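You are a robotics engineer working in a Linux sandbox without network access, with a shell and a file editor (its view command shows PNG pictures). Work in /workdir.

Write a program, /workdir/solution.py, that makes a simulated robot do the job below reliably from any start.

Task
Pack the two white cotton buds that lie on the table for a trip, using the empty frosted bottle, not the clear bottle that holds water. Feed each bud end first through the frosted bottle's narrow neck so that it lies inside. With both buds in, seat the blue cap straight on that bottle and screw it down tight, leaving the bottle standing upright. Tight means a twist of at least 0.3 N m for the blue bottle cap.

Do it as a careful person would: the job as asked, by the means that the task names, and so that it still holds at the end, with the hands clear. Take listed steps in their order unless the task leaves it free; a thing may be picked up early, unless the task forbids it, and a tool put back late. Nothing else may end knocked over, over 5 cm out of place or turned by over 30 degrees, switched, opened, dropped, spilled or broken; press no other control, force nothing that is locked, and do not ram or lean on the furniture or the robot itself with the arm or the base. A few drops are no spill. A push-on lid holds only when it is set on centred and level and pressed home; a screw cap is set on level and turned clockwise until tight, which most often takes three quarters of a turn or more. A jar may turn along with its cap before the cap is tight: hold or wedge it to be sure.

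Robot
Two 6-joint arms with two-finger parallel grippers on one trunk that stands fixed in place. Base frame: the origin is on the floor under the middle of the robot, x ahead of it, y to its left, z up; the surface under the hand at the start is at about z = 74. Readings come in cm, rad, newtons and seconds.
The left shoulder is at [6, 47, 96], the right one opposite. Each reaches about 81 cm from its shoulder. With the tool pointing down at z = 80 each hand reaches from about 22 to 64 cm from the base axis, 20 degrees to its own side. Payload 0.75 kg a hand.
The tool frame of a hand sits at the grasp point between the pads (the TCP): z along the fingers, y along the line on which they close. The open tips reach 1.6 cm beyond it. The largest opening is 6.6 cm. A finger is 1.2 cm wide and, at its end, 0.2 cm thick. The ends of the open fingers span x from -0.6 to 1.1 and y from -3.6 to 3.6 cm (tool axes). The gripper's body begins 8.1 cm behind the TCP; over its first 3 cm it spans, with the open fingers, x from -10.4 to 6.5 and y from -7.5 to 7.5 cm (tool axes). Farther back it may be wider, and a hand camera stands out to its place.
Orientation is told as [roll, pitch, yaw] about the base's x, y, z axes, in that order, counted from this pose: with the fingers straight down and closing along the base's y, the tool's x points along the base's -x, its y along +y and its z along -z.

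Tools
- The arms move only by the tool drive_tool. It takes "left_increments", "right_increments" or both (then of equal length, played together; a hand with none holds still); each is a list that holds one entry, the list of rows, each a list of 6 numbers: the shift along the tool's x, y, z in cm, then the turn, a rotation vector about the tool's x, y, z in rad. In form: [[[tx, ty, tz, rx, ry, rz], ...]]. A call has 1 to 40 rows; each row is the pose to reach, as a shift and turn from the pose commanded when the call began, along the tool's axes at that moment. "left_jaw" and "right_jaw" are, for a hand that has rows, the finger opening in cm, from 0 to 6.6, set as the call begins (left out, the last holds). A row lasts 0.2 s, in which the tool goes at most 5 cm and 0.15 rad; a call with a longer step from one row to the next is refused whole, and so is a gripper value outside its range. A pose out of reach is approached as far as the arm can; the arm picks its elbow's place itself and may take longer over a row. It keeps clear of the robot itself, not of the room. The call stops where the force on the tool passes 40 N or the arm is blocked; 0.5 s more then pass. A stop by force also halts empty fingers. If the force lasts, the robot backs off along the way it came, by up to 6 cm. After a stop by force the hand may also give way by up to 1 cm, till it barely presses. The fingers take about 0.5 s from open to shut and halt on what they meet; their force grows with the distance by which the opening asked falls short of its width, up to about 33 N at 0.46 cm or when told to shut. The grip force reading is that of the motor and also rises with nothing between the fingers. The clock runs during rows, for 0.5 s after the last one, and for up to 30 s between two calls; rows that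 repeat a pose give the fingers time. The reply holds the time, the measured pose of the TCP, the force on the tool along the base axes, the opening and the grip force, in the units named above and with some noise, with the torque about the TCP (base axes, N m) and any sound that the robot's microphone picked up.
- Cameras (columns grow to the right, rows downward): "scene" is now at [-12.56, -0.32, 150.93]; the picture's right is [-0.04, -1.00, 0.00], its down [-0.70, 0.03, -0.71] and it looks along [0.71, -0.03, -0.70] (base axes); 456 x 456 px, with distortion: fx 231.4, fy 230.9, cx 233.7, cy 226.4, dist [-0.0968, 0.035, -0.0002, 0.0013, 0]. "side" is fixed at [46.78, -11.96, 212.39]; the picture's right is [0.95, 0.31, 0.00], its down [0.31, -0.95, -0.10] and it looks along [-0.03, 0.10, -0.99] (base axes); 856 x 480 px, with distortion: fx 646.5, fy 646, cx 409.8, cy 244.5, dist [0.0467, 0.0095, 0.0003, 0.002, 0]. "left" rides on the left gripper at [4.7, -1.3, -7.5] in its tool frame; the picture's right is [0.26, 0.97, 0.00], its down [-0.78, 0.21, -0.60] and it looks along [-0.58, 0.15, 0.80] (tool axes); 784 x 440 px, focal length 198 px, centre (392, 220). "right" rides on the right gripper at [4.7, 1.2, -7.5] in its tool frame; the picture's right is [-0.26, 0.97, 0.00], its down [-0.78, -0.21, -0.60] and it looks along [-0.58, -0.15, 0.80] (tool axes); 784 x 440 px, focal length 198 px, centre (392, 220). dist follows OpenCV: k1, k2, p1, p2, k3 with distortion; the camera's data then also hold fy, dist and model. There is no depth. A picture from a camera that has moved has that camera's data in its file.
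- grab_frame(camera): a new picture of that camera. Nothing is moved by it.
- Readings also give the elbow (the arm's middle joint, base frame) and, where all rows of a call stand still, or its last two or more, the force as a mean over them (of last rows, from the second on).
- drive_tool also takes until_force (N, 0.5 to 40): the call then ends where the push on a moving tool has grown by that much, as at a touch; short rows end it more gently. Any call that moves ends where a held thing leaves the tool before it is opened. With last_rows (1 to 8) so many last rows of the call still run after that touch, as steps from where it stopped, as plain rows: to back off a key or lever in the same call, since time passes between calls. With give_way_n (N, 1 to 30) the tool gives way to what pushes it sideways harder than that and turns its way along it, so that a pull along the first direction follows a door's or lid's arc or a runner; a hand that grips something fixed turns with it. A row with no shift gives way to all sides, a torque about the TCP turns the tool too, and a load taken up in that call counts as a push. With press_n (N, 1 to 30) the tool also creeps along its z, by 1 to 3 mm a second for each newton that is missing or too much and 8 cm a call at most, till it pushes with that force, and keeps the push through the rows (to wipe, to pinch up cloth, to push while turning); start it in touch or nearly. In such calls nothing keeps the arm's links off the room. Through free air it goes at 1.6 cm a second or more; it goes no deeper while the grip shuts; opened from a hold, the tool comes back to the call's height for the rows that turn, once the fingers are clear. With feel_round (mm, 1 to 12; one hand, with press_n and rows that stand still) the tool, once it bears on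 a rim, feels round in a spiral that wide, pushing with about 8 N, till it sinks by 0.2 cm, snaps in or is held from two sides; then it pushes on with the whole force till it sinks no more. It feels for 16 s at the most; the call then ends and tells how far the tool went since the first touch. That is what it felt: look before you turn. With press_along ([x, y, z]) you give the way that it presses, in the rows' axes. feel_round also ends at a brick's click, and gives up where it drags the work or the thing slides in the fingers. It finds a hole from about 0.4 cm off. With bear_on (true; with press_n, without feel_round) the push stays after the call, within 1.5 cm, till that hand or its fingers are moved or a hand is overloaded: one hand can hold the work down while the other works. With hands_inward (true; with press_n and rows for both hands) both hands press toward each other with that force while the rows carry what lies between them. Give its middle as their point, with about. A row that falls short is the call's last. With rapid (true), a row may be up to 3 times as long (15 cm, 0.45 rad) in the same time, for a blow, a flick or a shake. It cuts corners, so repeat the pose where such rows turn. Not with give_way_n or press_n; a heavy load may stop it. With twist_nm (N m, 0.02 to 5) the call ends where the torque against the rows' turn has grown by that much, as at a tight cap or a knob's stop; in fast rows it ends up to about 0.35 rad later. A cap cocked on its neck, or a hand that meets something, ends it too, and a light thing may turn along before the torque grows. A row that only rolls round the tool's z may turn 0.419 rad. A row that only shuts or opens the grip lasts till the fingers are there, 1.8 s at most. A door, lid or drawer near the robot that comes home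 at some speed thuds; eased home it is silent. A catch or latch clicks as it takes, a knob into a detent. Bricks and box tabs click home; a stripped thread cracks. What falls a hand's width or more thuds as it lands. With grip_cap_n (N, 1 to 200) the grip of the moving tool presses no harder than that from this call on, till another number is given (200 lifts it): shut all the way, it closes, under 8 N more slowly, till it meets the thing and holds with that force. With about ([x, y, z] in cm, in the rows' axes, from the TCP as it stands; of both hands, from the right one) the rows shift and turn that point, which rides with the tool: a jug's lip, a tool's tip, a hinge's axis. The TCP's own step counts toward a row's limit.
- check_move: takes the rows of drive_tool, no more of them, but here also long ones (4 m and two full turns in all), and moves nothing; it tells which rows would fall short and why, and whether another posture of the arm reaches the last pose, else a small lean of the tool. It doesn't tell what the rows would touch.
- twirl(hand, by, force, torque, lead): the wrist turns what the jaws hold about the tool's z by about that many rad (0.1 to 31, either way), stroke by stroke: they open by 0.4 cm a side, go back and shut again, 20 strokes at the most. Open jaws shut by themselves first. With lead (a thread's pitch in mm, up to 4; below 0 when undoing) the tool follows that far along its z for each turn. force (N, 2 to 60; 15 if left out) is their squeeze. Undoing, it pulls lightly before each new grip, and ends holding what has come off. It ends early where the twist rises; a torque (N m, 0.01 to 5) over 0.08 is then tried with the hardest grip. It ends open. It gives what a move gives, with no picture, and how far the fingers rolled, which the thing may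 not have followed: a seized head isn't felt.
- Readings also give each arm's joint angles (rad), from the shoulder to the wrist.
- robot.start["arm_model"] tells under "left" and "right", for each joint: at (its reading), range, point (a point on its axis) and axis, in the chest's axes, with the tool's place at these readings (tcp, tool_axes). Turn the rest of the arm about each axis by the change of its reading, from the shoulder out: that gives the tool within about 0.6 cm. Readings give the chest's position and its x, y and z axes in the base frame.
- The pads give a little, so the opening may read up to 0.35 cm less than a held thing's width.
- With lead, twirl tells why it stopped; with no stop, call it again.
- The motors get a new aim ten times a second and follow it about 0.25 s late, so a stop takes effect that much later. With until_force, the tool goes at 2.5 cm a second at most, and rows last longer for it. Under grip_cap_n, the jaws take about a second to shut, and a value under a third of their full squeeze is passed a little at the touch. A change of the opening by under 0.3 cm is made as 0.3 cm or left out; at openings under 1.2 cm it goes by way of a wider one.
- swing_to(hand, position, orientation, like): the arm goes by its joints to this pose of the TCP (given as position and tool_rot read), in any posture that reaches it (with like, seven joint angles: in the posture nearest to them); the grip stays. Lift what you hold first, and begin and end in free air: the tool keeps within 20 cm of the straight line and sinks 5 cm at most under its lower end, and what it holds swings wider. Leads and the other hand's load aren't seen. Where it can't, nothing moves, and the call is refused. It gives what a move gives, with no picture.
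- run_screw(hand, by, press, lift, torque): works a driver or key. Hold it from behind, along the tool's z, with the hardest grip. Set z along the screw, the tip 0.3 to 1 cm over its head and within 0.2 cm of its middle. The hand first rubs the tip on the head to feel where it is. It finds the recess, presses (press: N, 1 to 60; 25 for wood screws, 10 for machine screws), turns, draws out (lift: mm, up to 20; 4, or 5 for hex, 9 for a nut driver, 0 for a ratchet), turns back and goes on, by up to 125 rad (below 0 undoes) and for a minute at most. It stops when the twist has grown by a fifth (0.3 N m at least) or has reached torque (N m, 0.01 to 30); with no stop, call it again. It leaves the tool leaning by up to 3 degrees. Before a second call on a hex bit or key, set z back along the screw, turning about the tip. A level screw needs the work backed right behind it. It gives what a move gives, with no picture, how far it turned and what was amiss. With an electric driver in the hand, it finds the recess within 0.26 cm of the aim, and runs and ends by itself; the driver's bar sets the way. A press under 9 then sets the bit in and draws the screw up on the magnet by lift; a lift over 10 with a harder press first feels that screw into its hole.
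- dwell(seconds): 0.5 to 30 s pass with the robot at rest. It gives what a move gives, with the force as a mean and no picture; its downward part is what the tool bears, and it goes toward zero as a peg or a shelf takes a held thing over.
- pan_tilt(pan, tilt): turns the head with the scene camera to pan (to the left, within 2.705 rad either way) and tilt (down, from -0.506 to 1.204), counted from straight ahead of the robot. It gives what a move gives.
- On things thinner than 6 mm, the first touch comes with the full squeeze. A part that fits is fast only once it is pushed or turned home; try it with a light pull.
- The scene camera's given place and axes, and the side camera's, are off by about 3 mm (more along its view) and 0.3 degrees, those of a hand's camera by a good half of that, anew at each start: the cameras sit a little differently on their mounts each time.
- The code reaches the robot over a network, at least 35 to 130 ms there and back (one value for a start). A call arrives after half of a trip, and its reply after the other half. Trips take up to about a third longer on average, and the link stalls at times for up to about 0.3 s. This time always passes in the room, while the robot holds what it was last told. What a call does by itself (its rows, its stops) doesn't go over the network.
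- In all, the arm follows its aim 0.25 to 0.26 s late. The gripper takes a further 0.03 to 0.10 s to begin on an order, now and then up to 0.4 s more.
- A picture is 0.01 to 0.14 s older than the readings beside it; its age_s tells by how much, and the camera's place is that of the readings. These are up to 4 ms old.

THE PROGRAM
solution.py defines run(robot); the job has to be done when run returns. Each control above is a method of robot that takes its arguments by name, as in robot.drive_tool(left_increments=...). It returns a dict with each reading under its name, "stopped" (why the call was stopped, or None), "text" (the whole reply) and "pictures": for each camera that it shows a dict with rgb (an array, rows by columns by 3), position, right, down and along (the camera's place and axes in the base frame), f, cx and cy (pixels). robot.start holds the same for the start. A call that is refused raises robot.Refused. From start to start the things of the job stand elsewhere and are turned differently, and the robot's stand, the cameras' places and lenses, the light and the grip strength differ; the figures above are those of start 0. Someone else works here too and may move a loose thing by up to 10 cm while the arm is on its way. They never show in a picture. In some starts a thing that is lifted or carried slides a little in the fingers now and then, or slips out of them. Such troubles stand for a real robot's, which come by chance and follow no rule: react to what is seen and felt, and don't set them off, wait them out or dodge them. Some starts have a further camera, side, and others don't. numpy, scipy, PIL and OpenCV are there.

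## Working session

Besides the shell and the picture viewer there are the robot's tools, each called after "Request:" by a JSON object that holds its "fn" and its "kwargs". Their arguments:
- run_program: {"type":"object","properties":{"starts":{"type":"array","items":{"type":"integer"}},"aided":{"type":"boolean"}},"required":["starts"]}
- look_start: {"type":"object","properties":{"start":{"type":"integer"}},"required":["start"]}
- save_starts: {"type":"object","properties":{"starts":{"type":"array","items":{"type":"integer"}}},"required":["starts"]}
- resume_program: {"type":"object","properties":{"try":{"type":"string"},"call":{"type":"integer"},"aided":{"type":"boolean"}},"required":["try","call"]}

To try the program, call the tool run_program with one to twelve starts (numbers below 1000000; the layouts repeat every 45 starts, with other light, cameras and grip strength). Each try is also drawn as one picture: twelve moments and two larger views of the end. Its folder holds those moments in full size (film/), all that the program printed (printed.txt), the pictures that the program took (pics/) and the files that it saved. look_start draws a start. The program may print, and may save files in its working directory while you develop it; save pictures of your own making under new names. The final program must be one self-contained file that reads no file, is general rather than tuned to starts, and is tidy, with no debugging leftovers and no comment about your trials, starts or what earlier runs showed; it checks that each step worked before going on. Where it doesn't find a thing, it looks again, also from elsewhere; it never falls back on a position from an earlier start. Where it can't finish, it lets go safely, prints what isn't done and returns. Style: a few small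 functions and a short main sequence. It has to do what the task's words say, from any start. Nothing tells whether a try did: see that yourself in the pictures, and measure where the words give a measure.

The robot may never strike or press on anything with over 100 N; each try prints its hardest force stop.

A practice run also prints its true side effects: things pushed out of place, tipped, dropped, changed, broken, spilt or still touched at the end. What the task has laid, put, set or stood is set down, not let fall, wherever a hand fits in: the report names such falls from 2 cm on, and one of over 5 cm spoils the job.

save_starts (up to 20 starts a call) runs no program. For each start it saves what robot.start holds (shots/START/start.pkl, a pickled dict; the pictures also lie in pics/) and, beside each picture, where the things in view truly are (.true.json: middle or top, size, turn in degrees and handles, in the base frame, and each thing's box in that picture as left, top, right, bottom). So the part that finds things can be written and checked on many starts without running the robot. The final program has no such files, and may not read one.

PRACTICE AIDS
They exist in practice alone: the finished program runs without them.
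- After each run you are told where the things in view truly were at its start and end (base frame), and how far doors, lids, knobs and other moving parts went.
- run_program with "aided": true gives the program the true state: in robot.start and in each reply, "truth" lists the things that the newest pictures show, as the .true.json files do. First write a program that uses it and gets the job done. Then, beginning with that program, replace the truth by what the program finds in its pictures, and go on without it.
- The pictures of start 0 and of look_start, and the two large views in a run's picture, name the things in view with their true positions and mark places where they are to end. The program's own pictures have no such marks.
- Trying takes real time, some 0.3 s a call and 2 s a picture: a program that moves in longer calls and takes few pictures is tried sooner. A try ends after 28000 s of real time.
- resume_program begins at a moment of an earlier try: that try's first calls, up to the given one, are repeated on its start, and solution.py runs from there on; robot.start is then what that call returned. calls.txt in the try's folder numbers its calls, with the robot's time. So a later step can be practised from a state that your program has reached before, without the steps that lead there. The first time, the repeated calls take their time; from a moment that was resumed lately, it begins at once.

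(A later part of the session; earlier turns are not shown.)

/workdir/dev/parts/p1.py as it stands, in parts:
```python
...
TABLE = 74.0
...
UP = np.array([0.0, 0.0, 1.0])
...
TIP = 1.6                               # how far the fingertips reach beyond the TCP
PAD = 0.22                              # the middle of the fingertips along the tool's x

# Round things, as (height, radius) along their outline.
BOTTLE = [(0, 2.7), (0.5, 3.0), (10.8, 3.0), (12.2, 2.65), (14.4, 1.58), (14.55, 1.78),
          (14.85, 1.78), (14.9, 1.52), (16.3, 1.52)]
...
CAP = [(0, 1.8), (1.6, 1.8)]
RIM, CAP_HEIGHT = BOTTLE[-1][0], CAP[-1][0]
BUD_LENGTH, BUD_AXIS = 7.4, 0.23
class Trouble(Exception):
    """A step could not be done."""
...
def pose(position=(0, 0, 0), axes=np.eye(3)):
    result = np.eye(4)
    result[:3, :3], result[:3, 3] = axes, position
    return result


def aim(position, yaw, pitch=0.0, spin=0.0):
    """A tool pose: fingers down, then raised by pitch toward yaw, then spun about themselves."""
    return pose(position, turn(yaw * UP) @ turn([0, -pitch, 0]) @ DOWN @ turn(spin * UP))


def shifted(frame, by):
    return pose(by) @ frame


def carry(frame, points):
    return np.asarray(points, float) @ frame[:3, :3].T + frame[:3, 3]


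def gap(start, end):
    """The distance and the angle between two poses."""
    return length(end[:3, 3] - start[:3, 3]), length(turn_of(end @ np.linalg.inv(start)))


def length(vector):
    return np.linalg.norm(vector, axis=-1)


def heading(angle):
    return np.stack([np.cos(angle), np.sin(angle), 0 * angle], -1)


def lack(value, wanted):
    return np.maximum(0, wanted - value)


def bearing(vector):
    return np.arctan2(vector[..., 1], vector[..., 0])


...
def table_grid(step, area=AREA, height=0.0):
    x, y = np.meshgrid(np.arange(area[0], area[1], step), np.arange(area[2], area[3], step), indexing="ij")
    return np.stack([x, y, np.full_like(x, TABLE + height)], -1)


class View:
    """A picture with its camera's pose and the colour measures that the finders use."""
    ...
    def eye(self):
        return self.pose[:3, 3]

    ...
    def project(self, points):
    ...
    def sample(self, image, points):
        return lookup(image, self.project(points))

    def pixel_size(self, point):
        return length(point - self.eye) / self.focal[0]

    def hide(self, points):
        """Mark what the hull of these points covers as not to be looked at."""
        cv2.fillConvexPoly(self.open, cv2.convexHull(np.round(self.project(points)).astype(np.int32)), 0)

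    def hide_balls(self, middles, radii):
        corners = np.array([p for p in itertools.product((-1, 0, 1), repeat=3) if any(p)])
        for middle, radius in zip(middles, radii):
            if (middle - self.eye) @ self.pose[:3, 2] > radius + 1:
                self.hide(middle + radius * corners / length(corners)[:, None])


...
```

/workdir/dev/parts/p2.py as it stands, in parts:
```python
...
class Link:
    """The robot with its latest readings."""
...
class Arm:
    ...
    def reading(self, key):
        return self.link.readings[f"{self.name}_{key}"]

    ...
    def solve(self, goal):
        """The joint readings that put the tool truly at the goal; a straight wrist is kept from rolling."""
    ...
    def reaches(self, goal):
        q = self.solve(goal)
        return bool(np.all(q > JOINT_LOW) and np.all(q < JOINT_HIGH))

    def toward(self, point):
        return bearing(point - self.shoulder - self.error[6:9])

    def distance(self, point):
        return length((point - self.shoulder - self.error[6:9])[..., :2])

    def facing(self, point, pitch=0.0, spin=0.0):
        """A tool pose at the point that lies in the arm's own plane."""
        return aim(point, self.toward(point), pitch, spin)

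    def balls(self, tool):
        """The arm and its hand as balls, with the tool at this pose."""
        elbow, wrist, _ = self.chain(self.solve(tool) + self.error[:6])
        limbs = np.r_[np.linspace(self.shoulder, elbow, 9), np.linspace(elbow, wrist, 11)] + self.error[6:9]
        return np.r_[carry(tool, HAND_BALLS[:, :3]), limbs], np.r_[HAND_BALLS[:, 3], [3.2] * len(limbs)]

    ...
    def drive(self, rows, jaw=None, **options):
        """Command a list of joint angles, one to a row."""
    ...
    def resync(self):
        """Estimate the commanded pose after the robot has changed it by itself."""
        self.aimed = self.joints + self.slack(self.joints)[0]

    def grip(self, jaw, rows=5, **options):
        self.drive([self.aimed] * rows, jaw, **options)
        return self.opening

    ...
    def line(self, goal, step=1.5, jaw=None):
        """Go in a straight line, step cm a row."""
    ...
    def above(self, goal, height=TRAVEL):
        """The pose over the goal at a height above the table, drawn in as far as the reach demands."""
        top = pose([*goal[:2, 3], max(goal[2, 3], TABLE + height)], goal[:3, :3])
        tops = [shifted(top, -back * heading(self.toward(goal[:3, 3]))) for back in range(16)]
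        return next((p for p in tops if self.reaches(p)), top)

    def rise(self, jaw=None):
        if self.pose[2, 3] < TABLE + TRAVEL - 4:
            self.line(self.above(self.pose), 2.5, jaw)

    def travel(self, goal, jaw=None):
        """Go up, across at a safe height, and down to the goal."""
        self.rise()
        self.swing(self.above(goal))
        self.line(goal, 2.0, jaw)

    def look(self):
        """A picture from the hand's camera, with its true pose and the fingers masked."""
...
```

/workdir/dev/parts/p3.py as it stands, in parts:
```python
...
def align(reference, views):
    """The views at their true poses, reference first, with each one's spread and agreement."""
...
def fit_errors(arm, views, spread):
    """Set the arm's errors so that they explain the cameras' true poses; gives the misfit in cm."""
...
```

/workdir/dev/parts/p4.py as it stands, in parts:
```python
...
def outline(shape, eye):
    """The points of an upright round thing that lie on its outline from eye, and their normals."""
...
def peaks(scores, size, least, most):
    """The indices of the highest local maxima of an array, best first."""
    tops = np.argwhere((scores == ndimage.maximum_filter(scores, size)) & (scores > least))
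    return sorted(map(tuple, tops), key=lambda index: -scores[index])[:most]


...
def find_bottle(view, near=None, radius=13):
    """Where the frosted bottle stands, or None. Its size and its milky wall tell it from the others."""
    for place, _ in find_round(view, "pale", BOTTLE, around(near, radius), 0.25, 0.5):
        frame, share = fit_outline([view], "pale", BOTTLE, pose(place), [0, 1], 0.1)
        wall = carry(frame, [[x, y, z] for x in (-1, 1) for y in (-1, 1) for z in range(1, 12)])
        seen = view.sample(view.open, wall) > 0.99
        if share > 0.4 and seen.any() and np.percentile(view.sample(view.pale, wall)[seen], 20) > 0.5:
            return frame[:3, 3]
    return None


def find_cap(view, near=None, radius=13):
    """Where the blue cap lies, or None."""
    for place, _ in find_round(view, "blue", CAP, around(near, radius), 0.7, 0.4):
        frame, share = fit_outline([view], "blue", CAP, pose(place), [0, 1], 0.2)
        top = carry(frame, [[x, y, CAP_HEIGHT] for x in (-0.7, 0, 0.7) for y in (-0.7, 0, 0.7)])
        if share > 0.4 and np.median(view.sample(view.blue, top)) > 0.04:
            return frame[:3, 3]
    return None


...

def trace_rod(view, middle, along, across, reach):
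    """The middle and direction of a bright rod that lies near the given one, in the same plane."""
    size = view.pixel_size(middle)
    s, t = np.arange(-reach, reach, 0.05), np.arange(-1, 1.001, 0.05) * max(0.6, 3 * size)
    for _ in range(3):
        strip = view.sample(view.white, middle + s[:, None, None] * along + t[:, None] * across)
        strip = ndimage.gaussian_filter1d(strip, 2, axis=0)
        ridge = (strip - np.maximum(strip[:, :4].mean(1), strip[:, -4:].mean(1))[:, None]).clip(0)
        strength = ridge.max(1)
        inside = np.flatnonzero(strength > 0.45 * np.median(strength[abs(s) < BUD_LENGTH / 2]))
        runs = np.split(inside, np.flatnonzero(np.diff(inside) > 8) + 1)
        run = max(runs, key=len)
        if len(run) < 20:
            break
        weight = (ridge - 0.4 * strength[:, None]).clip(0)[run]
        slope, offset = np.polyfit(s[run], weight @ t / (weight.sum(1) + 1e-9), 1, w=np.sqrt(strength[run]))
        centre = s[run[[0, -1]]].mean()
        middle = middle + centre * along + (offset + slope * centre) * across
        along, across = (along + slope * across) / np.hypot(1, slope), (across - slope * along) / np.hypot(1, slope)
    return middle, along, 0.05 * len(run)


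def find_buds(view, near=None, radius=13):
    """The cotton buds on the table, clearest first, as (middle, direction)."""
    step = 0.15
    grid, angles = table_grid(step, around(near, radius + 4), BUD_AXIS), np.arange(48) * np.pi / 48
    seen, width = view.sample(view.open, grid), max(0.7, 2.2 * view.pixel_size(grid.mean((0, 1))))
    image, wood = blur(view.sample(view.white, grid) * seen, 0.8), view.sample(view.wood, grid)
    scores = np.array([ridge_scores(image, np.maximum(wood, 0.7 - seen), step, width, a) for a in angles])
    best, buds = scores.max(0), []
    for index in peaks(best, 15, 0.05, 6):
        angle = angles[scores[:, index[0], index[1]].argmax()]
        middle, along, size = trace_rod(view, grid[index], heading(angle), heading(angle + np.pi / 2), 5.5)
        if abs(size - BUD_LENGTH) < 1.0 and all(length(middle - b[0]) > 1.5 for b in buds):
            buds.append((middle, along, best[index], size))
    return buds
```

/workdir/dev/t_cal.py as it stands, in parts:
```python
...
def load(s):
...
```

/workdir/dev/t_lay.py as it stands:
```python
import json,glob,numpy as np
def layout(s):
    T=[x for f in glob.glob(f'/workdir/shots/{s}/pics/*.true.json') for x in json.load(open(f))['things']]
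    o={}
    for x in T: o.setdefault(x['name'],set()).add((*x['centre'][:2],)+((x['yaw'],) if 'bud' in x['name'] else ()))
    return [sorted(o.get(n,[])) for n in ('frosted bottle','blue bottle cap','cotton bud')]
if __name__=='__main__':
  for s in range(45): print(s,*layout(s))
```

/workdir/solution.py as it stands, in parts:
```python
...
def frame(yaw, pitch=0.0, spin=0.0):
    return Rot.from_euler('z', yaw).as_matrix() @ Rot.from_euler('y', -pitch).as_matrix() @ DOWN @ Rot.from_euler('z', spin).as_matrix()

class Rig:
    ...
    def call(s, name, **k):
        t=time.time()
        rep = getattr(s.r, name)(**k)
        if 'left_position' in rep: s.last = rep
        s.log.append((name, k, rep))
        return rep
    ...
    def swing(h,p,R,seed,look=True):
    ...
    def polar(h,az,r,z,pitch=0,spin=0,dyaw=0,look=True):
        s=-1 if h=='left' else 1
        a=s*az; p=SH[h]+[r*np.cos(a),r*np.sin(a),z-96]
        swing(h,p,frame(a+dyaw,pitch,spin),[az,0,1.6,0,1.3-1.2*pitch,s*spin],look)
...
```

```bash
cd /workdir/dev; python - <<'EOF'
s=open('parts/p4.py').read()
s=s.replace('''def trace_rod(view, middle, along, across, reach):
    """The middle and direction of a bright rod that lies near the given one, in the same plane."""
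    size = view.pixel_size(middle)
    s, t = np.arange(-reach, reach, 0.05), np.arange(-1, 1.001, 0.05) * max(0.6, 3 * size)
''','''def trace_rod(view, middle, along, across, size):
    """The middle, direction and length of a bright rod that lies near the given one, in the same plane."""
    s = np.arange(-size / 2 - 1.8, size / 2 + 1.8, 0.05)
    t = np.arange(-1, 1.001, 0.05) * max(0.6, 3 * view.pixel_size(middle))
''').replace('abs(s) < BUD_LENGTH / 2','abs(s) < size / 2').replace('heading(angle + np.pi / 2), 5.5)','heading(angle + np.pi / 2), BUD_LENGTH)')
s=s.replace('peaks(best, 15, 0.05, 6)','peaks(best, 15, 0.15, 6)')
s=s.replace('''        if abs(size - BUD_LENGTH) < 1.0 and all(length(middle - b[0]) > 1.5 for b in buds):
            buds.append((middle, along, best[index], size))
    return buds
''','''        note("bud?", middle, along, best[index], size)  # DBG
        if abs(size - BUD_LENGTH) < 1.0 and all(length(middle - b[0]) > 1.5 for b in buds):
            buds.append((middle, along))
    return buds


def find_held_bud(view, tool, along, axis, play):
    """The free end and the direction, in the tool's frame, of the bud in the fingers.

    The bud is sought up to play rad from along, turned about the given axis of the tool."""
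    across = np.cross(np.eye(3)[axis], along)
    across /= length(across)
    angle, offset = (a.reshape(-1, 1) for a in np.meshgrid(np.arange(-play, play, 0.015), np.arange(-2, 2, 0.03) * play))
    ways, sides = np.cos(angle) * along + np.sin(angle) * across, np.cos(angle) * across - np.sin(angle) * along
    lines = (PINCH + offset * across)[:, None] + np.linspace(1.4, 4.0, 20)[:, None] * ways[:, None]
    on, left, right = (view.sample(view.white, carry(tool, lines + w * sides[:, None])) for w in (0, -0.45, 0.45))
    scores = np.percentile(on - np.maximum(left, right), 25, axis=1)
    best = scores.argmax()
    middle, way, size = trace_rod(view, carry(tool, lines[best, 13]), tool[:3, :3] @ ways[best], tool[:3, :3] @ sides[best], 4.6)
    note("held?", scores[best], angle[best], offset[best], size, carry(np.linalg.inv(tool), middle + way * size / 2), way @ tool[:3, :3])  # DBG
    mark(view, "held", [middle + way * size / 2, middle - way * size / 2, carry(tool, PINCH)])  # DBG
    if scores[best] < 0.12 or not 3 < size < 7:
        raise Trouble("the bud is not seen in the fingers")
    return carry(np.linalg.inv(tool), middle + way * size / 2), way @ tool[:3, :3]
''')
s=s.replace('''        seen = view.sample(view.open, wall) > 0.99
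''','''        seen = view.sample(view.open, wall) > 0.99
        note("bottle?", place, _, frame[:3, 3], share, seen.any() and np.percentile(view.sample(view.pale, wall)[seen], 20))  # DBG
        mark(view, "bottle", carry(frame, outline(BOTTLE, view.eye - frame[:3, 3])[0]))  # DBG
''')
s=s.replace('''        if share > 0.4 and np.median(view.sample(view.blue, top))''','''        note("cap?", place, _, frame[:3, 3], share, np.median(view.sample(view.blue, top)))  # DBG
        mark(view, "cap", carry(frame, outline(CAP, view.eye - frame[:3, 3])[0]))  # DBG
        if share > 0.4 and np.median(view.sample(view.blue, top))''')
open('parts/p4.py','w').write(s)
s=open('parts/p1.py').read()
s=s.replace('''PAD = 0.22                              # the middle of the fingertips along the tool's x
''','''PINCH = np.array([0.2, 0.0, 1.37])      # where the fingertips hold a bud's shaft, in the tool's frame
OPEN = 6.6
''')
open('parts/p1.py','w').write(s)
EOF
cat > parts/p5.py <<'EOF'
# ---------------------------------------------------------------- looking about

# Hand poses for pictures of the table: azimuth, radius, height, pitch, spin, skew.
CALIBRATION_SPOTS = [(0.5, 40, 26), (0.9, 50, 26, 0, 1.2), (0.9, 54, 26, 0, -1.5), (0.8, 62, 28, 0.7, 2.8),
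                     (0.9, 60, 30, 0.8, 1.5, 0.4), (0.35, 33, 26, 0, -1.0)]
SEARCH_SPOTS = [(0.2, 36, 28), (0.8, 36, 28), (0.9, 52, 27), (0.6, 64, 29, 0.7, 2.8)]


class Cell:
    """The two arms and the head, with what is known of the job so far."""

    def __init__(self, robot):
        self.link = Link(robot)
        self.left, self.right = self.arms = Arm(self.link, "left"), Arm(self.link, "right")
        self.head = None        # the true pose of the head's camera
        self.bottle = None      # where the bottle was last seen
        self.packed = 0
        self.put_back = {}      # for a hand that holds something, the pose at which to let go of it

    def other(self, arm):
        return self.left if arm is self.right else self.right

    def park(self):
        for arm in self.arms:
            arm.park()

    def overview(self):
        view = self.link.picture("scene")
        view.pose = self.head
        for arm in self.arms:
            view.hide_balls(*arm.balls(arm.pose))
        keep(view, "scene")  # DBG
        return view

    def views(self):
        """Pictures of the table: from the head first, then from several places with each hand."""
        self.park()
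        yield self.overview()
        for arm in self.arms:
            for spot in SEARCH_SPOTS:
                arm.swing(arm.polar(*spot))
                yield arm.look()
            arm.park()

    def search(self, finder, name):
        for view in self.views():
            found = finder(view)
            if found is not None:
                self.park()
                return found
        raise Trouble(f"{name} was not found")

    def without_bottle(self, view):
        view.hide(self.bottle + outline([(z, r + 0.5) for z, r in BOTTLE], view.eye - self.bottle)[0])
        return view


def calibrate(cell):
    """Find the errors of both arms' readings from pictures of the table."""
    cell.park()
    cell.link.call("pan_tilt", pan=0.0, tilt=0.85)
    overview, views = cell.link.picture("scene"), []
    keep(overview, "scene")  # DBG
    for arm in cell.arms:
        for spot in CALIBRATION_SPOTS:
            arm.swing(arm.polar(*spot))
            views.append(arm.look())
        arm.park()
    views, spread, agreement = align(overview, views)
    note("agreement", agreement)  # DBG
    cell.head = views[0].pose
    for arm, own in zip(cell.arms, np.arange(1, len(views)).reshape(2, -1)):
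        own = own[agreement[own] > 0.55]
        if len(own) < 4 or fit_errors(arm, [views[i] for i in own], spread[own]) > 0.3:
            raise Trouble(f"the {arm.name} arm could not be calibrated")
        note("error", arm.name, np.degrees(arm.error[:6]), arm.error[6:])  # DBG


def watch_bottle(cell, arm):
    """Bring a hand's camera near the bottle and measure where it stands; gives the picture."""
    for _ in range(3):
        back = -heading(arm.toward(cell.bottle))
        spots = [arm.facing(cell.bottle + (RIM + 9) * UP + far * back, pitch)
                 for far in (9, 13, 17, 21, 25) for pitch in (0.25, 0.5, 0.75)]
        arm.swing(next(filter(arm.reaches, spots), spots[-1]))
        view, expected = arm.look(), cell.bottle
        if length(see_bottle(cell, view) - expected) < 3:
            return view
    raise Trouble("the bottle does not stay in its place")


def see_bottle(cell, view):
    place = find_bottle(view, cell.bottle)
    if place is None:
        raise Trouble("the bottle is not seen where it stood")
    cell.bottle = place
    return place


# ---------------------------------------------------------------- the bottle

NECK_GRIP, BODY_GRIP = 15.6, 9.5        # heights at which the bottle is carried and is held
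LEVEL = np.pi / 2                       # the pitch of a level hand


def in_reach(cell, places, margin=0.0):
    """Whether the right hand gets over a bottle there and both hands get to it level."""
    return ((abs(cell.right.distance(places) - 48.5) < 6.5 - margin) & (places[..., 0] > 33 + margin)
            & (abs(cell.left.distance(places) - 64) < 13 - margin))


def clearance(arm, tool, bottle):
    """How near the arm comes to the bottle on its way down to a pose."""
    nearest = []
    for step in arm.path(arm.above(tool), tool, 4):
        middles, radii = arm.balls(step)
        on_axis = bottle + np.clip(middles[:, 2:] - TABLE, 0, RIM - 3) * UP
        nearest.append((length(middles - on_axis) - radii - 3).min())
    return min(nearest)


def choose_place(cell, views, first, others):
    """A free place for the bottle, away from the things to be picked, and how high to carry it there."""
    step, area = 0.5, (18, 80, -36, 28)
    grid = table_grid(step, area)
    seen, wood = (np.array([v.sample(getattr(v, name), grid) > 0.5 for v in views]) for name in ("open", "wood"))
    free = (seen & wood).any(0) | (length(grid - cell.bottle) < 4.5)
    for thing in [first] + others:
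        free &= length((grid - thing)[..., :2]) > 2.5
    room = ndimage.distance_transform_edt(free) * step
    places = grid[in_reach(cell, grid, 1.0)]
    ways = (np.linspace(cell.bottle, places, 30)[..., :2] - area[::2]) / step
    room = ndimage.map_coordinates(room, np.moveaxis(ways, -1, 0), order=1, mode="nearest")
    cost = (0.05 * length(places - cell.bottle) + 10 * lack(room[-1], 4.5) + 0.5 * lack(room.min(0), 4)
            + 3 * lack(length(places - first), 12) + sum(0.3 * lack(length(places - t), 16) for t in [first] + others))
    best = cost.argmin()
    note("place", places[best], cost[best], room[-1, best], room[:, best].min())  # DBG
    picture("free", free * 255)  # DBG
    return places[best], 1.2 if room[:, best].min() > 3.7 else 2.8


def before_bottle(cell, arm, height):
    return arm.facing(cell.bottle + height * UP - 6.5 * heading(arm.toward(cell.bottle)), LEVEL)


def grip_bottle(cell, arm, height, width):
    """Move in level on the bottle and shut the fingers on it."""
    arm.go(before_bottle(cell, arm, height))
    arm.go(arm.facing(cell.bottle + height * UP, LEVEL), 0.7)
    opening = arm.grip(0, 9, grip_cap_n=18)
    note("bottle grip", opening, arm.reading("finger_force"))  # DBG
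    if abs(opening - width) > 0.6:
        raise Trouble("the fingers did not shut on the bottle")


def move_bottle(cell, first, others):
    """Carry the bottle by its neck, just over the table, to where both hands can work on it."""
    overview = cell.overview()
    arm = min(cell.arms, key=lambda a: abs(a.distance(cell.bottle) - 60))
    views = [overview, watch_bottle(cell, arm)]
    place, lift = choose_place(cell, [cell.without_bottle(v) for v in views], first, others)
    arm.travel(before_bottle(cell, arm, NECK_GRIP), OPEN)
    arm.look()  # DBG
    cell.overview()  # DBG
    grip_bottle(cell, arm, NECK_GRIP, 3.2)
    height = arm.pose[2, 3] - TABLE
    arm.line(shifted(arm.pose, lift * UP), 0.5)
    arm.line(arm.facing(place + (height + lift) * UP, LEVEL), 1.2)
    arm.line(arm.facing(place + (height - 0.15) * UP, LEVEL), 0.4)
    arm.grip(OPEN)
    cell.bottle = place
    arm.park()
    see_bottle(cell, cell.overview())


def make_room(cell, plan, first, others):
    """Move the bottle if it is out of reach or in the way of the next grasp."""
    if not in_reach(cell, cell.bottle) or plan() is None:
        move_bottle(cell, first, others)


def best_grasp(cell, options):
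    """Of (arm, pose, cost) options, the cheapest that is in reach and clear of the bottle."""
    rated = []
    for arm, tool, cost in options:
        if arm.reaches(tool) and arm.reaches(arm.above(tool)):
            room, q = clearance(arm, tool, cell.bottle), arm.solve(tool)
            far_side = carry(tool, HAND_BALLS[:, :3])[:, 0].max()
            if room > 1.0:
                rated.append((cost + lack(room, 4) + 5 * lack(q[2], 0.8) + 0.1 * abs(q[5]) + 0.5 * lack(62, far_side), arm, tool))
    return min(rated, key=lambda option: option[0])[1:] if rated else None


def hover(cell, thing, plan, finder, jaw):
    """Bring a hand just over a thing, following it if it is not where it was; gives the arm and its grasp."""
    holder = None
    for _ in range(4):
        choice = plan(thing, holder)
        if choice is None:
            break
        holder, tool = choice
        if gap(holder.pose, holder.above(tool, 8))[0] < 1.5 and gap(holder.pose, tool)[1] < 0.2:
            return holder, tool
        holder.travel(holder.above(tool, 8), jaw)
        thing = finder(holder.look(), thing)
        if thing is None:
            break
    raise Trouble("the hand could not be brought over the thing to pick")


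# ---------------------------------------------------------------- the buds

def bud_grasp(cell, bud, arm=None):
    """A pinch near one end of the bud; for a far bud the hand leans, and may turn it as it shuts."""
    middle, along = bud
    options = []
    for hand, way, (pitch, skew) in itertools.product(
            [arm] if arm else cell.arms, (along, -along),
            [(0, 0)] + list(itertools.product((0.2, 0.35, 0.5, 0.6), (0, -0.35, 0.35, -0.7, 0.7)))):
        tool = aim(middle - 1.8 * way, bearing(way) + skew, pitch, np.pi)
        options.append((hand, tool @ pose(-PINCH), 12 * pitch + 3 * abs(skew) + 0.02 * hand.distance(middle)))
    return best_grasp(cell, options)


def nearest_bud(cell, view, near=None):
    buds = find_buds(cell.without_bottle(view), None if near is None else near[0])
    return min(buds, key=lambda bud: 0 if near is None else length(bud[0] - near[0]), default=None)


def pick_bud(cell, bud):
    """Pinch a bud off the table; gives the arm, and the bud's free end and direction in its tool frame."""
    arm, tool = hover(cell, bud, lambda b, a: bud_grasp(cell, b, a), lambda v, b: nearest_bud(cell, v, b), 3.0)
    note("bud grasp", arm.name, tool[:3, 3], tool[:3, 0], tool[:3, 2])  # DBG
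    arm.go(shifted(tool, 1.2 * UP), 1.0, within=0.12)
    arm.look()  # DBG
    arm.line(shifted(tool, -0.35 * UP), 0.4)
    note("on table", arm.pose[:3, 3] - tool[:3, 3], arm.reading("wrist_force"))  # DBG
    arm.grip(0, grip_cap_n=200)
    note("pinched", arm.pose[:3, 3] - tool[:3, 3], arm.opening, arm.reading("finger_force"))  # DBG
    cell.put_back[arm] = tool
    lean = np.arccos(np.clip(-tool[2, 2], -1, 1))
    along = np.array([np.cos(lean), 0, np.sin(lean)])
    arm.line(arm.above(tool, 5), 0.7)
    view = arm.look()
    tip, _ = find_held_bud(view, view.tool, along, 2, 0.1)
    return arm, PINCH + along * ((tip - PINCH) @ along), along


def over_neck(cell, arm, tip, along, height):
    """The pose that holds the bud upright with its free end so high over the middle of the neck."""
    pitch = LEVEL - max(np.arctan2(along[2], along[0]), -0.1)
    return arm.facing(cell.bottle + (RIM + height) * UP, pitch) @ pose(-tip)


def feed_bud(cell, arm, tip, along):
    """Lower the bud's end into the neck while the other hand's camera watches, and let it slide in."""
    watcher = cell.other(arm)
    arm.rise()
    arm.swing(arm.above(over_neck(cell, arm, tip, along, 2.5)))
    watch_bottle(cell, watcher)
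    for height in (2.5, 1.0, 1.0, 1.0, 1.0):
        arm.go(over_neck(cell, arm, tip, along, height), 0.8, within=0.15)
        view = watcher.look()
        see_bottle(cell, view)
        tip, along = find_held_bud(view, arm.pose, along, 1, 0.7)
        miss = carry(arm.pose, tip) - cell.bottle - RIM * UP
        note("miss", miss, arm.pose[:3, :3] @ along)  # DBG
        arm.look()  # DBG
        if height < 2 and length(miss[:2]) < 0.4 and (arm.pose[:3, :3] @ along)[2] < -0.96:
            break
    else:
        raise Trouble("the bud could not be brought over the neck")
    arm.line(shifted(arm.pose, (miss[2] + 3.0) * arm.pose[:3, :3] @ along), 0.5)
    watcher.look()  # DBG
    arm.grip(2.0)
    del cell.put_back[arm]
    watcher.look()  # DBG
    watcher.park()
    arm.park()


def pack_bud(cell):
    cell.bottle = cell.search(find_bottle, "the frosted bottle")
    bud = cell.search(lambda view: nearest_bud(cell, view), "a cotton bud")
    view = cell.without_bottle(cell.overview())
    others = [b[0] for b in find_buds(view)] + [c for c in [find_cap(view)] if c is not None]
    make_room(cell, lambda: bud_grasp(cell, bud), bud[0], others)
    feed_bud(cell, *pick_bud(cell, bud))
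    cell.packed += 1


# ---------------------------------------------------------------- the cap

CAP_GRIP = 0.45 + TIP       # the TCP's height over the cap's lower edge


def cap_grasp(cell, cap):
    spins = np.arange(-7, 8) * 0.39
    return best_grasp(cell, [(cell.right, cell.right.facing(cap + CAP_GRIP * UP, 0, spin), 0) for spin in spins])


def pick_cap(cell, cap):
    arm, tool = hover(cell, cap, lambda c, _: cap_grasp(cell, c), find_cap, 5.6)
    arm.go(shifted(tool, 2 * UP), 1.0)
    arm.go(tool, 0.5)
    opening = arm.grip(0, 9, grip_cap_n=15)
    note("cap grip", opening, arm.reading("finger_force"), arm.pose[:3, 3] - tool[:3, 3])  # DBG
    if abs(opening - 3.5) > 0.4:
        raise Trouble("the fingers did not shut on the cap")
    cell.put_back[arm] = tool
    arm.look()  # DBG
    arm.line(arm.above(tool, 6), 0.8)
    arm.look()  # DBG


def close_bottle(cell):
    left, right = cell.arms
    cell.bottle = cell.search(find_bottle, "the frosted bottle")
    cap = cell.search(find_cap, "the blue cap")
    make_room(cell, lambda: cap_grasp(cell, cap), cap, [])
    watch_bottle(cell, left)
    left.park()
    pick_cap(cell, cap)
    right.rise()
    right.swing(right.above(right.facing(cell.bottle + [0, -15, 20], 0, LEVEL)))
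    right.look()  # DBG
    left.travel(before_bottle(cell, left, BODY_GRIP), OPEN)
    cell.overview()  # DBG
    over = right.facing(cell.bottle + (RIM + CAP_GRIP) * UP, 0, LEVEL)
    for by in ([-4.5, -10, -7], [-4.5, 10, -7], [-7, 0, -5], [-4.5, 0, -4]):  # DBG
        right.line(over @ pose(by))  # DBG
        right.look()  # DBG
    grip_bottle(cell, left, BODY_GRIP, 5.9)
    right.look()  # DBG
    left.look()  # DBG
    right.go(shifted(over, 1.0 * UP), 0.8, within=0.05)
    right.look()  # DBG
    left.look()  # DBG
    cell.overview()  # DBG
    right.line(shifted(over, -0.3 * UP), 0.3)
    del cell.put_back[right]
    reply = right.drive([right.aimed] * 8, press_n=5)
    note("pressed", right.pose[:3, 3] - over[:3, 3], reply["text"][-700:])  # DBG
    right.look()  # DBG
    reply = cell.link.call("twirl", hand="right", by=12, force=20, torque=0.45, lead=3)
    right.resync()
    note("twirled", right.pose[:3, 3] - over[:3, 3], reply["text"])  # DBG
    right.look()  # DBG
    right.grip(OPEN)
    right.line(shifted(right.pose, 3 * UP), 0.8)
    right.park()
    left.grip(OPEN)
    left.line(before_bottle(cell, left, BODY_GRIP), 0.8)
    left.park()
    watch_bottle(cell, right)
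    right.park()


EOF
cat > parts/p6.py <<'EOF'
# ---------------------------------------------------------------- the job

def let_go(cell):
    """Set down what the hands hold, open them and take them clear."""
    for arm in (cell.right, cell.left):
        if arm in cell.put_back:
            cell.other(arm).park()
            arm.travel(cell.put_back.pop(arm))
        arm.grip(OPEN)
        arm.park()


def attempt(cell, step, tries=3):
    """Do a step, starting it afresh when it goes wrong; tells whether it worked."""
    for _ in range(tries):
        try:
            step(cell)
            return True
        except Trouble as trouble:
            note("TROUBLE", trouble)  # DBG
            print(trouble)
            let_go(cell)
    return False


def run(robot):
    cell = Cell(robot)
    steps = [(calibrate, "calibrating the arms"), (pack_bud, "packing the first bud"),
             (pack_bud, "packing the second bud"), (close_bottle, "screwing the cap on")]
    for i, (step, _) in enumerate(steps):
        note("STEP", _)  # DBG
        if not attempt(cell, step):
            print("Not done:", ", ".join(name for _, name in steps[i:]))
            return
    print("Both buds are in the bottle and the cap is tight.")
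EOF
cat > parts/dbg.py <<'EOF'


# ---- development wrapper
import pickle, traceback, os, time
np.set_printoptions(suppress=True, linewidth=250, precision=2)
_S = {"clock": 0, "n": 0, "calls": 0, "log": []}
def note(*a):
    with open("log.txt", "a") as f:
        print("%6.1f #%d" % (_S["clock"], _S["calls"]), *[round(float(x), 3) if isinstance(x, (float, np.floating)) else x for x in a], file=f)
def keep(view, name):
    _S["n"] += 1; view.tag = "%03d_%s" % (_S["n"], name); os.makedirs("v", exist_ok=True)
    cv2.imwrite("v/%s.png" % view.tag, view.rgb[..., ::-1])
    pickle.dump({k: (v > 0.5 if k == "open" else v) for k, v in view.__dict__.items() if k not in ("rgb", "wood", "grain", "white", "pale", "blue")} | {"truth": _S.get("truth"), "open": np.packbits(view.open > 0.5)}, open("v/%s.pkl" % view.tag, "wb"))
    note("view", view.tag, *["%s %s" % (t["name"].split()[-1], t["centre"]) + (" tilt %s" % t["tilt"] if t.get("tilt") else "") for t in (_S.get("truth") or []) if isinstance(t, dict)])
def mark(view, name, points):
    with open("marks.txt", "a") as f:
        print(getattr(view, "tag", "x"), name, *np.round(view.project(np.array(points)).ravel(), 2), file=f)
def picture(name, image):
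    cv2.imwrite("%s_%d.png" % (name, _S["n"]), np.asarray(image, np.uint8))
class _Spy:
    def __init__(s, r): s.r, s.start, s.Refused = r, r.start, r.Refused
    def __getattr__(s, n):
        def f(**k):
            _S["calls"] += 1
            r = getattr(s.r, n)(**k)
            _S["clock"] = r.get("clock", _S["clock"])
            t = r.get("truth")
            if n == "grab_frame": _S["truth"] = t.get("things") if isinstance(t, dict) else t
            _S["log"].append((n, k, {a: b for a, b in r.items() if a != "pictures"}))
            extra = [l for l in r["text"].split("\n") if l and not l.startswith(("left_", "right_", "chest", "head", "clock", "taken")) and "allow" not in l]
            if r.get("stopped") or extra: note("  >>", n, r.get("stopped"), extra)
            return r
        return f
_run = run
def run(robot):
    t = time.time()
    try:
        _run(_Spy(robot))
    except Exception:
        note(traceback.format_exc()); print(traceback.format_exc()[-500:])
    note("END", time.time() - t)
    pickle.dump(_S["log"], open("log.pkl", "wb"))
EOF
cat > build.py <<'EOF'
import sys
s=''.join(open(f'/workdir/dev/parts/p{i}.py').read() for i in (1,2,3,4,5,6))
if 'final' in sys.argv: s=''.join(l for l in s.splitlines(True) if '# DBG' not in l)
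else: s+=open('/workdir/dev/parts/dbg.py').read()
compile(s,'solution.py','exec'); open('/workdir/solution.py','w').write(s); print(len(s.splitlines()),'lines')
EOF
cat > lib.py <<'EOF'
import pickle,sys,time,types,glob,json
exec(''.join(open(f'/workdir/dev/parts/p{i}.py').read() for i in (1,2,3,4,5,6)))
np.set_printoptions(suppress=True,linewidth=220,precision=2)
VERBOSE=[False]
def note(*a):
    if VERBOSE[0]: print(*[round(float(x),3) if isinstance(x,(float,np.floating)) else x for x in a])
def mark(*a): pass
def keep(*a): pass
def picture(*a): pass
def loadview(path):
    path=path.rsplit('.',1)[0]; d=pickle.load(open(path+'.pkl','rb')); rgb=cv2.imread(path+'.png')[...,::-1]
    v=View(dict(rgb=rgb,right=[1,0,0],down=[0,1,0],along=[0,0,1],position=[0,0,0],f=1,cx=0,cy=0)); v.__dict__.update(d)
    v.open=np.unpackbits(d['open'])[:rgb.shape[0]*rgb.shape[1]].reshape(rgb.shape[:2]).astype(np.float32); return v
def fakecell(s=0):
    return Cell(types.SimpleNamespace(start=pickle.load(open(f'/workdir/shots/{s%45}/start.pkl','rb'))))
EOF
cat > t_plan.py <<'EOF'
from lib import *
from t_lay import layout
cell=fakecell()
for s in range(45):
    B,C,U=layout(s); cell.bottle=np.array([*B[0],74.]); t=time.time(); out=[]
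    for u in U:
        bud=(np.array([*u[:2],74.23]),heading(np.radians(u[2])))
        b=cell.bottle; cell.bottle=np.array([0,0,74.]); g=bud_grasp(cell,bud); cell.bottle=b
        out.append(None if g is None else (g[0].name[0],round(float(np.degrees(np.arccos(-g[1][2,2].clip(-1,1))))),round(float(np.degrees(np.arcsin(abs(g[1][:3,1]@bud[1]))))),round(float(g[0].solve(g[1])[2]),2),bud_grasp(cell,bud) is not None))
    print(s,in_reach(cell,cell.bottle),out,[cap_grasp(cell,np.array([*c,74.])) is not None for c in C],round(time.time()-t,1))
EOF
python build.py; python t_plan.py
```

```text
1120 lines
0 False [('r', 11, 0, 0.92, True), ('l', 0, 0, 0.86, True)] [True] 0.2
1 False [('l', 20, 0, 0.67, True), ('l', 20, 40, 0.78, True)] [False] 0.1
2 False [('l', 0, 0, 1.2, True), ('l', 11, 0, 0.77, True)] [True] 0.2
3 False [('l', 0, 0, 1.89, True), ('r', 11, 20, 1.26, True)] [True] 0.2
4 True [('l', 0, 0, 1.98, True), ('l', 0, 0, 1.2, True)] [False] 0.2
5 False [('l', 0, 0, 1.47, True), ('l', 0, 0, 1.27, True)] [True] 0.3
6 False [('l', 0, 0, 1.94, True), ('l', 0, 0, 1.28, True)] [True] 0.3
7 True [('l', 0, 0, 1.5, True), ('r', 11, 0, 1.01, True)] [True] 0.3
8 False [('l', 0, 0, 1.57, True), ('l', 0, 0, 1.82, True)] [True] 0.4
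9 False [('l', 0, 0, 1.54, True), ('l', 0, 0, 1.6, True)] [True] 0.3
10 False [('l', 0, 0, 1.94, True), ('l', 0, 0, 1.57, True)] [True] 0.3
11 False [('l', 0, 0, 1.48, True), ('l', 0, 0, 1.66, True)] [True] 0.3
12 True [('l', 0, 0, 1.92, True), ('l', 0, 0, 1.61, True)] [False] 0.3
13 False [('l', 0, 0, 2.18, True), ('l', 0, 0, 1.18, True)] [True] 0.2
14 False [('l', 0, 0, 1.65, True), ('l', 0, 0, 1.93, True)] [True] 0.3
15 False [('l', 0, 0, 1.47, True), ('l', 0, 0, 1.41, True)] [True] 0.3
16 False [('r', 20, 0, 0.78, True), ('l', 29, 0, 0.78, True)] [] 0.1
17 True [('r', 0, 0, 1.79, True), ('l', 0, 0, 1.37, True)] [True] 0.3
18 False [('l', 0, 0, 1.28, True), ('r', 11, 0, 0.65, True)] [] 0.2
19 False [('l', 0, 0, 2.1, True), ('l', 0, 0, 2.11, True)] [] 0.2
20 False [('l', 0, 0, 1.88, True), ('l', 0, 0, 1.02, False)] [True] 0.2
21 False [('l', 0, 0, 1.59, True), ('l', 0, 0, 0.98, True)] [False] 0.2
22 False [('l', 0, 0, 1.47, True), ('l', 0, 0, 1.07, True)] [True] 0.2
23 False [('l', 0, 0, 0.97, True), ('l', 0, 0, 1.96, True)] [True] 0.4
24 False [('r', 0, 0, 1.83, True), ('l', 0, 0, 0.91, True)] [True] 0.2
25 False [('l', 0, 0, 1.17, True), ('l', 20, 20, 0.83, True)] [] 0.1
26 False [('l', 0, 0, 2.1, True), ('l', 0, 0, 1.8, True)] [] 0.3
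27 False [('l', 0, 0, 2.05, True), ('l', 0, 0, 1.01, True)] [True] 0.2
28 True [('l', 0, 0, 1.34, True), ('r', 0, 0, 0.83, True)] [True] 0.3
29 False [('l', 0, 0, 1.45, True), ('l', 0, 0, 1.45, True)] [True] 0.3
30 False [('l', 0, 0, 1.85, True), ('l', 0, 0, 1.78, True)] [True] 0.3
31 False [('l', 0, 0, 0.86, True), ('l', 0, 0, 1.78, True)] [True] 0.3
32 False [('l', 0, 0, 2.06, True), ('l', 0, 0, 1.97, True)] [True] 0.3
33 False [('l', 0, 0, 1.72, True), ('l', 0, 0, 1.86, True)] [True] 0.3
34 False [('l', 0, 0, 2.28, True), ('l', 0, 0, 1.28, True)] [] 0.2
35 True [('l', 0, 0, 1.61, True), ('l', 0, 0, 1.04, True)] [True] 0.3
36 False [('l', 0, 0, 2.25, True), ('l', 0, 0, 1.58, True)] [True] 0.3
37 False [('l', 0, 0, 1.95, True), ('l', 0, 0, 0.83, True)] [True] 0.3
38 False [('l', 0, 0, 2.01, True), ('l', 0, 0, 2.3, True)] [] 0.3
39 False [('l', 0, 0, 1.67, True), ('l', 0, 0, 0.91, True)] [True] 0.2
40 False [('l', 0, 0, 1.78, True), ('l', 0, 0, 1.07, True)] [True] 0.3
41 False [('l', 0, 0, 2.03, True), ('l', 0, 0, 1.54, True)] [True] 0.4
42 False [('l', 0, 0, 1.32, True), ('r', 0, 0, 1.12, True)] [True] 0.4
43 True [('l', 0, 0, 2.01, True), ('l', 0, 0, 1.58, True)] [True] 0.3
44 False [('l', 0, 0, 1.66, True), ('l', 0, 0, 1.88, True)] [True] 0.4
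```

Request:
{"fn": "run_program", "kwargs": {"starts": [0,19,33], "aided": true}}

```text
start 0: the program ran to its end; ended at 145 s after 89 calls; force stops 0; side effects: none; picture: runs/007_start0/film.png
truly, at the start (base frame, cm): cotton bud middle [48.7, -3.8, 74.2], turned 92.0 degrees; frosted bottle middle [62.5, -16.5, 82.1], turned -78.0 degrees; cotton bud middle [53.5, 16.1, 74.2], turned 40.0 degrees; blue bottle cap middle [50.8, -18.0, 74.8], turned -180.0 degrees
truly, at the end (base frame, cm): cotton bud middle [44.4, 0.0, 74.2], turned 30.0 degrees; frosted bottle middle [41.9, -4.7, 82.2], turned -57.0 degrees; cotton bud middle [52.6, 16.9, 74.2], turned 37.0 degrees; wipe pack lid middle [64.5, 36.5, 79.0], turned to -0.0 degrees (shut 0.0, open 150.0); wet wipe pack middle [64.5, 36.5, 76.6], turned 112.0 degrees; steel flask middle [82.0, 17.9, 84.6], turned 60.0 degrees; white bottle cap middle [75.8, -3.0, 74.8], turned -180.0 degrees; white strainer collar middle [84.8, 31.4, 75.8], turned 180.0 degrees; water bottle middle [89.6, 13.1, 82.9], turned -180.0 degrees; blue bottle cap middle [50.8, -18.0, 74.8], turned -180.0 degrees; crumpled wipe middle [84.8, 40.9, 74.8], its own corners [[91.4, 43.2, 74.5], [82.9, 46.0, 75.0], [77.0, 38.7, 74.9], [93.1, 39.4, 74.3]], 51% lying open; used toothpick middle [90.2, 35.3, 74.1], turned 156.0 degrees; battery middle [50.5, -56.0, 74.5], turned 90.0 degrees; battery middle [53.0, -56.0, 74.5], turned -100.0 degrees; used battery box middle [48.0, -65.5, 76.2], turned -180.0 degrees
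truly, parts that move: wipe pack lid turns from 0 (shut) to 150 (open) degrees: -0 at the start, -0 to -0 on the way, -0 at the end; flat remote power key slides from 0 (shut) to 1 (open) mm: -0 at the start, -0 to -0 on the way, -0 at the end
swing_to was refused: it found no way there; nothing moved
ell)
    ~~~~~~^^^^^^
  File "solution.py", line 1051, in let_go
    arm.travel(cell.put_back.pop(arm))
    ~~~~~~~~~~^^^^^^^^^^^^^^^^^^^^^^^^
  File "solution.py", line 377, in travel
    self.line(goal, 2.0, jaw)
    ~~~~~~~~~^^^^^^^^^^^^^^^^
  File "solution.py", line 340, in line
    raise Trouble(f"the {self.name} arm was stopped: {stopped}")
<run_path>.Trouble: the left arm was stopped: stopped in row 14 (left hand): the held thing left the tool; the commanded pose is now the measured one

start 19: the program ran to its end; ended at 247 s after 138 calls; force stops 0; side effects: none; picture: runs/007_start19/film.png
truly, at the start (base frame, cm): cotton bud middle [31.0, 24.7, 74.2], turned -10.0 degrees; frosted bottle middle [37.3, 4.7, 82.1], turned -16.0 degrees; cotton bud middle [37.1, 33.9, 74.2], turned -151.0 degrees
truly, at the end (base frame, cm): cotton bud middle [31.0, 24.7, 74.2], turned -10.0 degrees; frosted bottle middle [48.3, -12.9, 82.2], turned -36.0 degrees; cotton bud middle [37.3, 33.6, 74.2], turned -151.0 degrees; battery middle [50.5, -51.0, 74.5], turned 90.0 degrees; used battery box middle [48.0, -60.5, 76.2], turned -180.0 degrees; battery middle [53.0, -51.0, 74.5], turned -100.0 degrees
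truly, parts that move: wipe pack lid turns from 0 (shut) to 150 (open) degrees: -0 at the start, -0 to -0 on the way, -0 at the end
swing_to was refused: it found no way there; nothing moved
swing_to was refused: it found no way there; nothing moved
swing_to was refused: it found no way there; nothing moved
Not done: packing the first bud, packing the second bud, screwing the cap on

start 33: the program ran to its end; ended at 258 s after 141 calls; force stops 0; side effects: none; picture: runs/007_start33/film.png
truly, at the start (base frame, cm): cotton bud middle [35.8, 17.0, 74.2], turned 91.0 degrees; frosted bottle middle [40.8, 7.2, 82.1], turned -180.0 degrees; cotton bud middle [39.3, 26.9, 74.2], turned 150.0 degrees; blue bottle cap middle [31.5, -8.0, 74.8], turned 180.0 degrees; white bottle cap middle [56.5, 7.0, 74.8], turned 180.0 degrees
truly, at the end (base frame, cm): cotton bud middle [35.8, 17.0, 74.2], turned 91.0 degrees; frosted bottle middle [47.0, -12.6, 82.2], turned 164.0 degrees; cotton bud middle [40.3, 30.3, 74.2], turned 180.0 degrees; used battery box middle [48.0, -55.5, 76.2], turned 180.0 degrees; battery middle [50.5, -46.0, 74.5], turned 90.0 degrees; battery middle [53.0, -46.0, 74.5], turned -100.0 degrees; wipe pack lid middle [64.5, 46.5, 79.0], turned to -0.0 degrees (shut 0.0, open 150.0)
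truly, parts that move: wipe pack lid turns from 0 (shut) to 150 (open) degrees: -0 at the start, -0 to -0 on the way, -0 at the end
the left arm was stopped: stopped in row 6 (left hand): the held thing left the tool; the commanded pose is now the measured one
swing_to was refused: it found no way there; nothing moved
swing_to was refused: it found no way there; nothing moved
Not done: packing the first bud, packing the second bud, screwing the cap on
```

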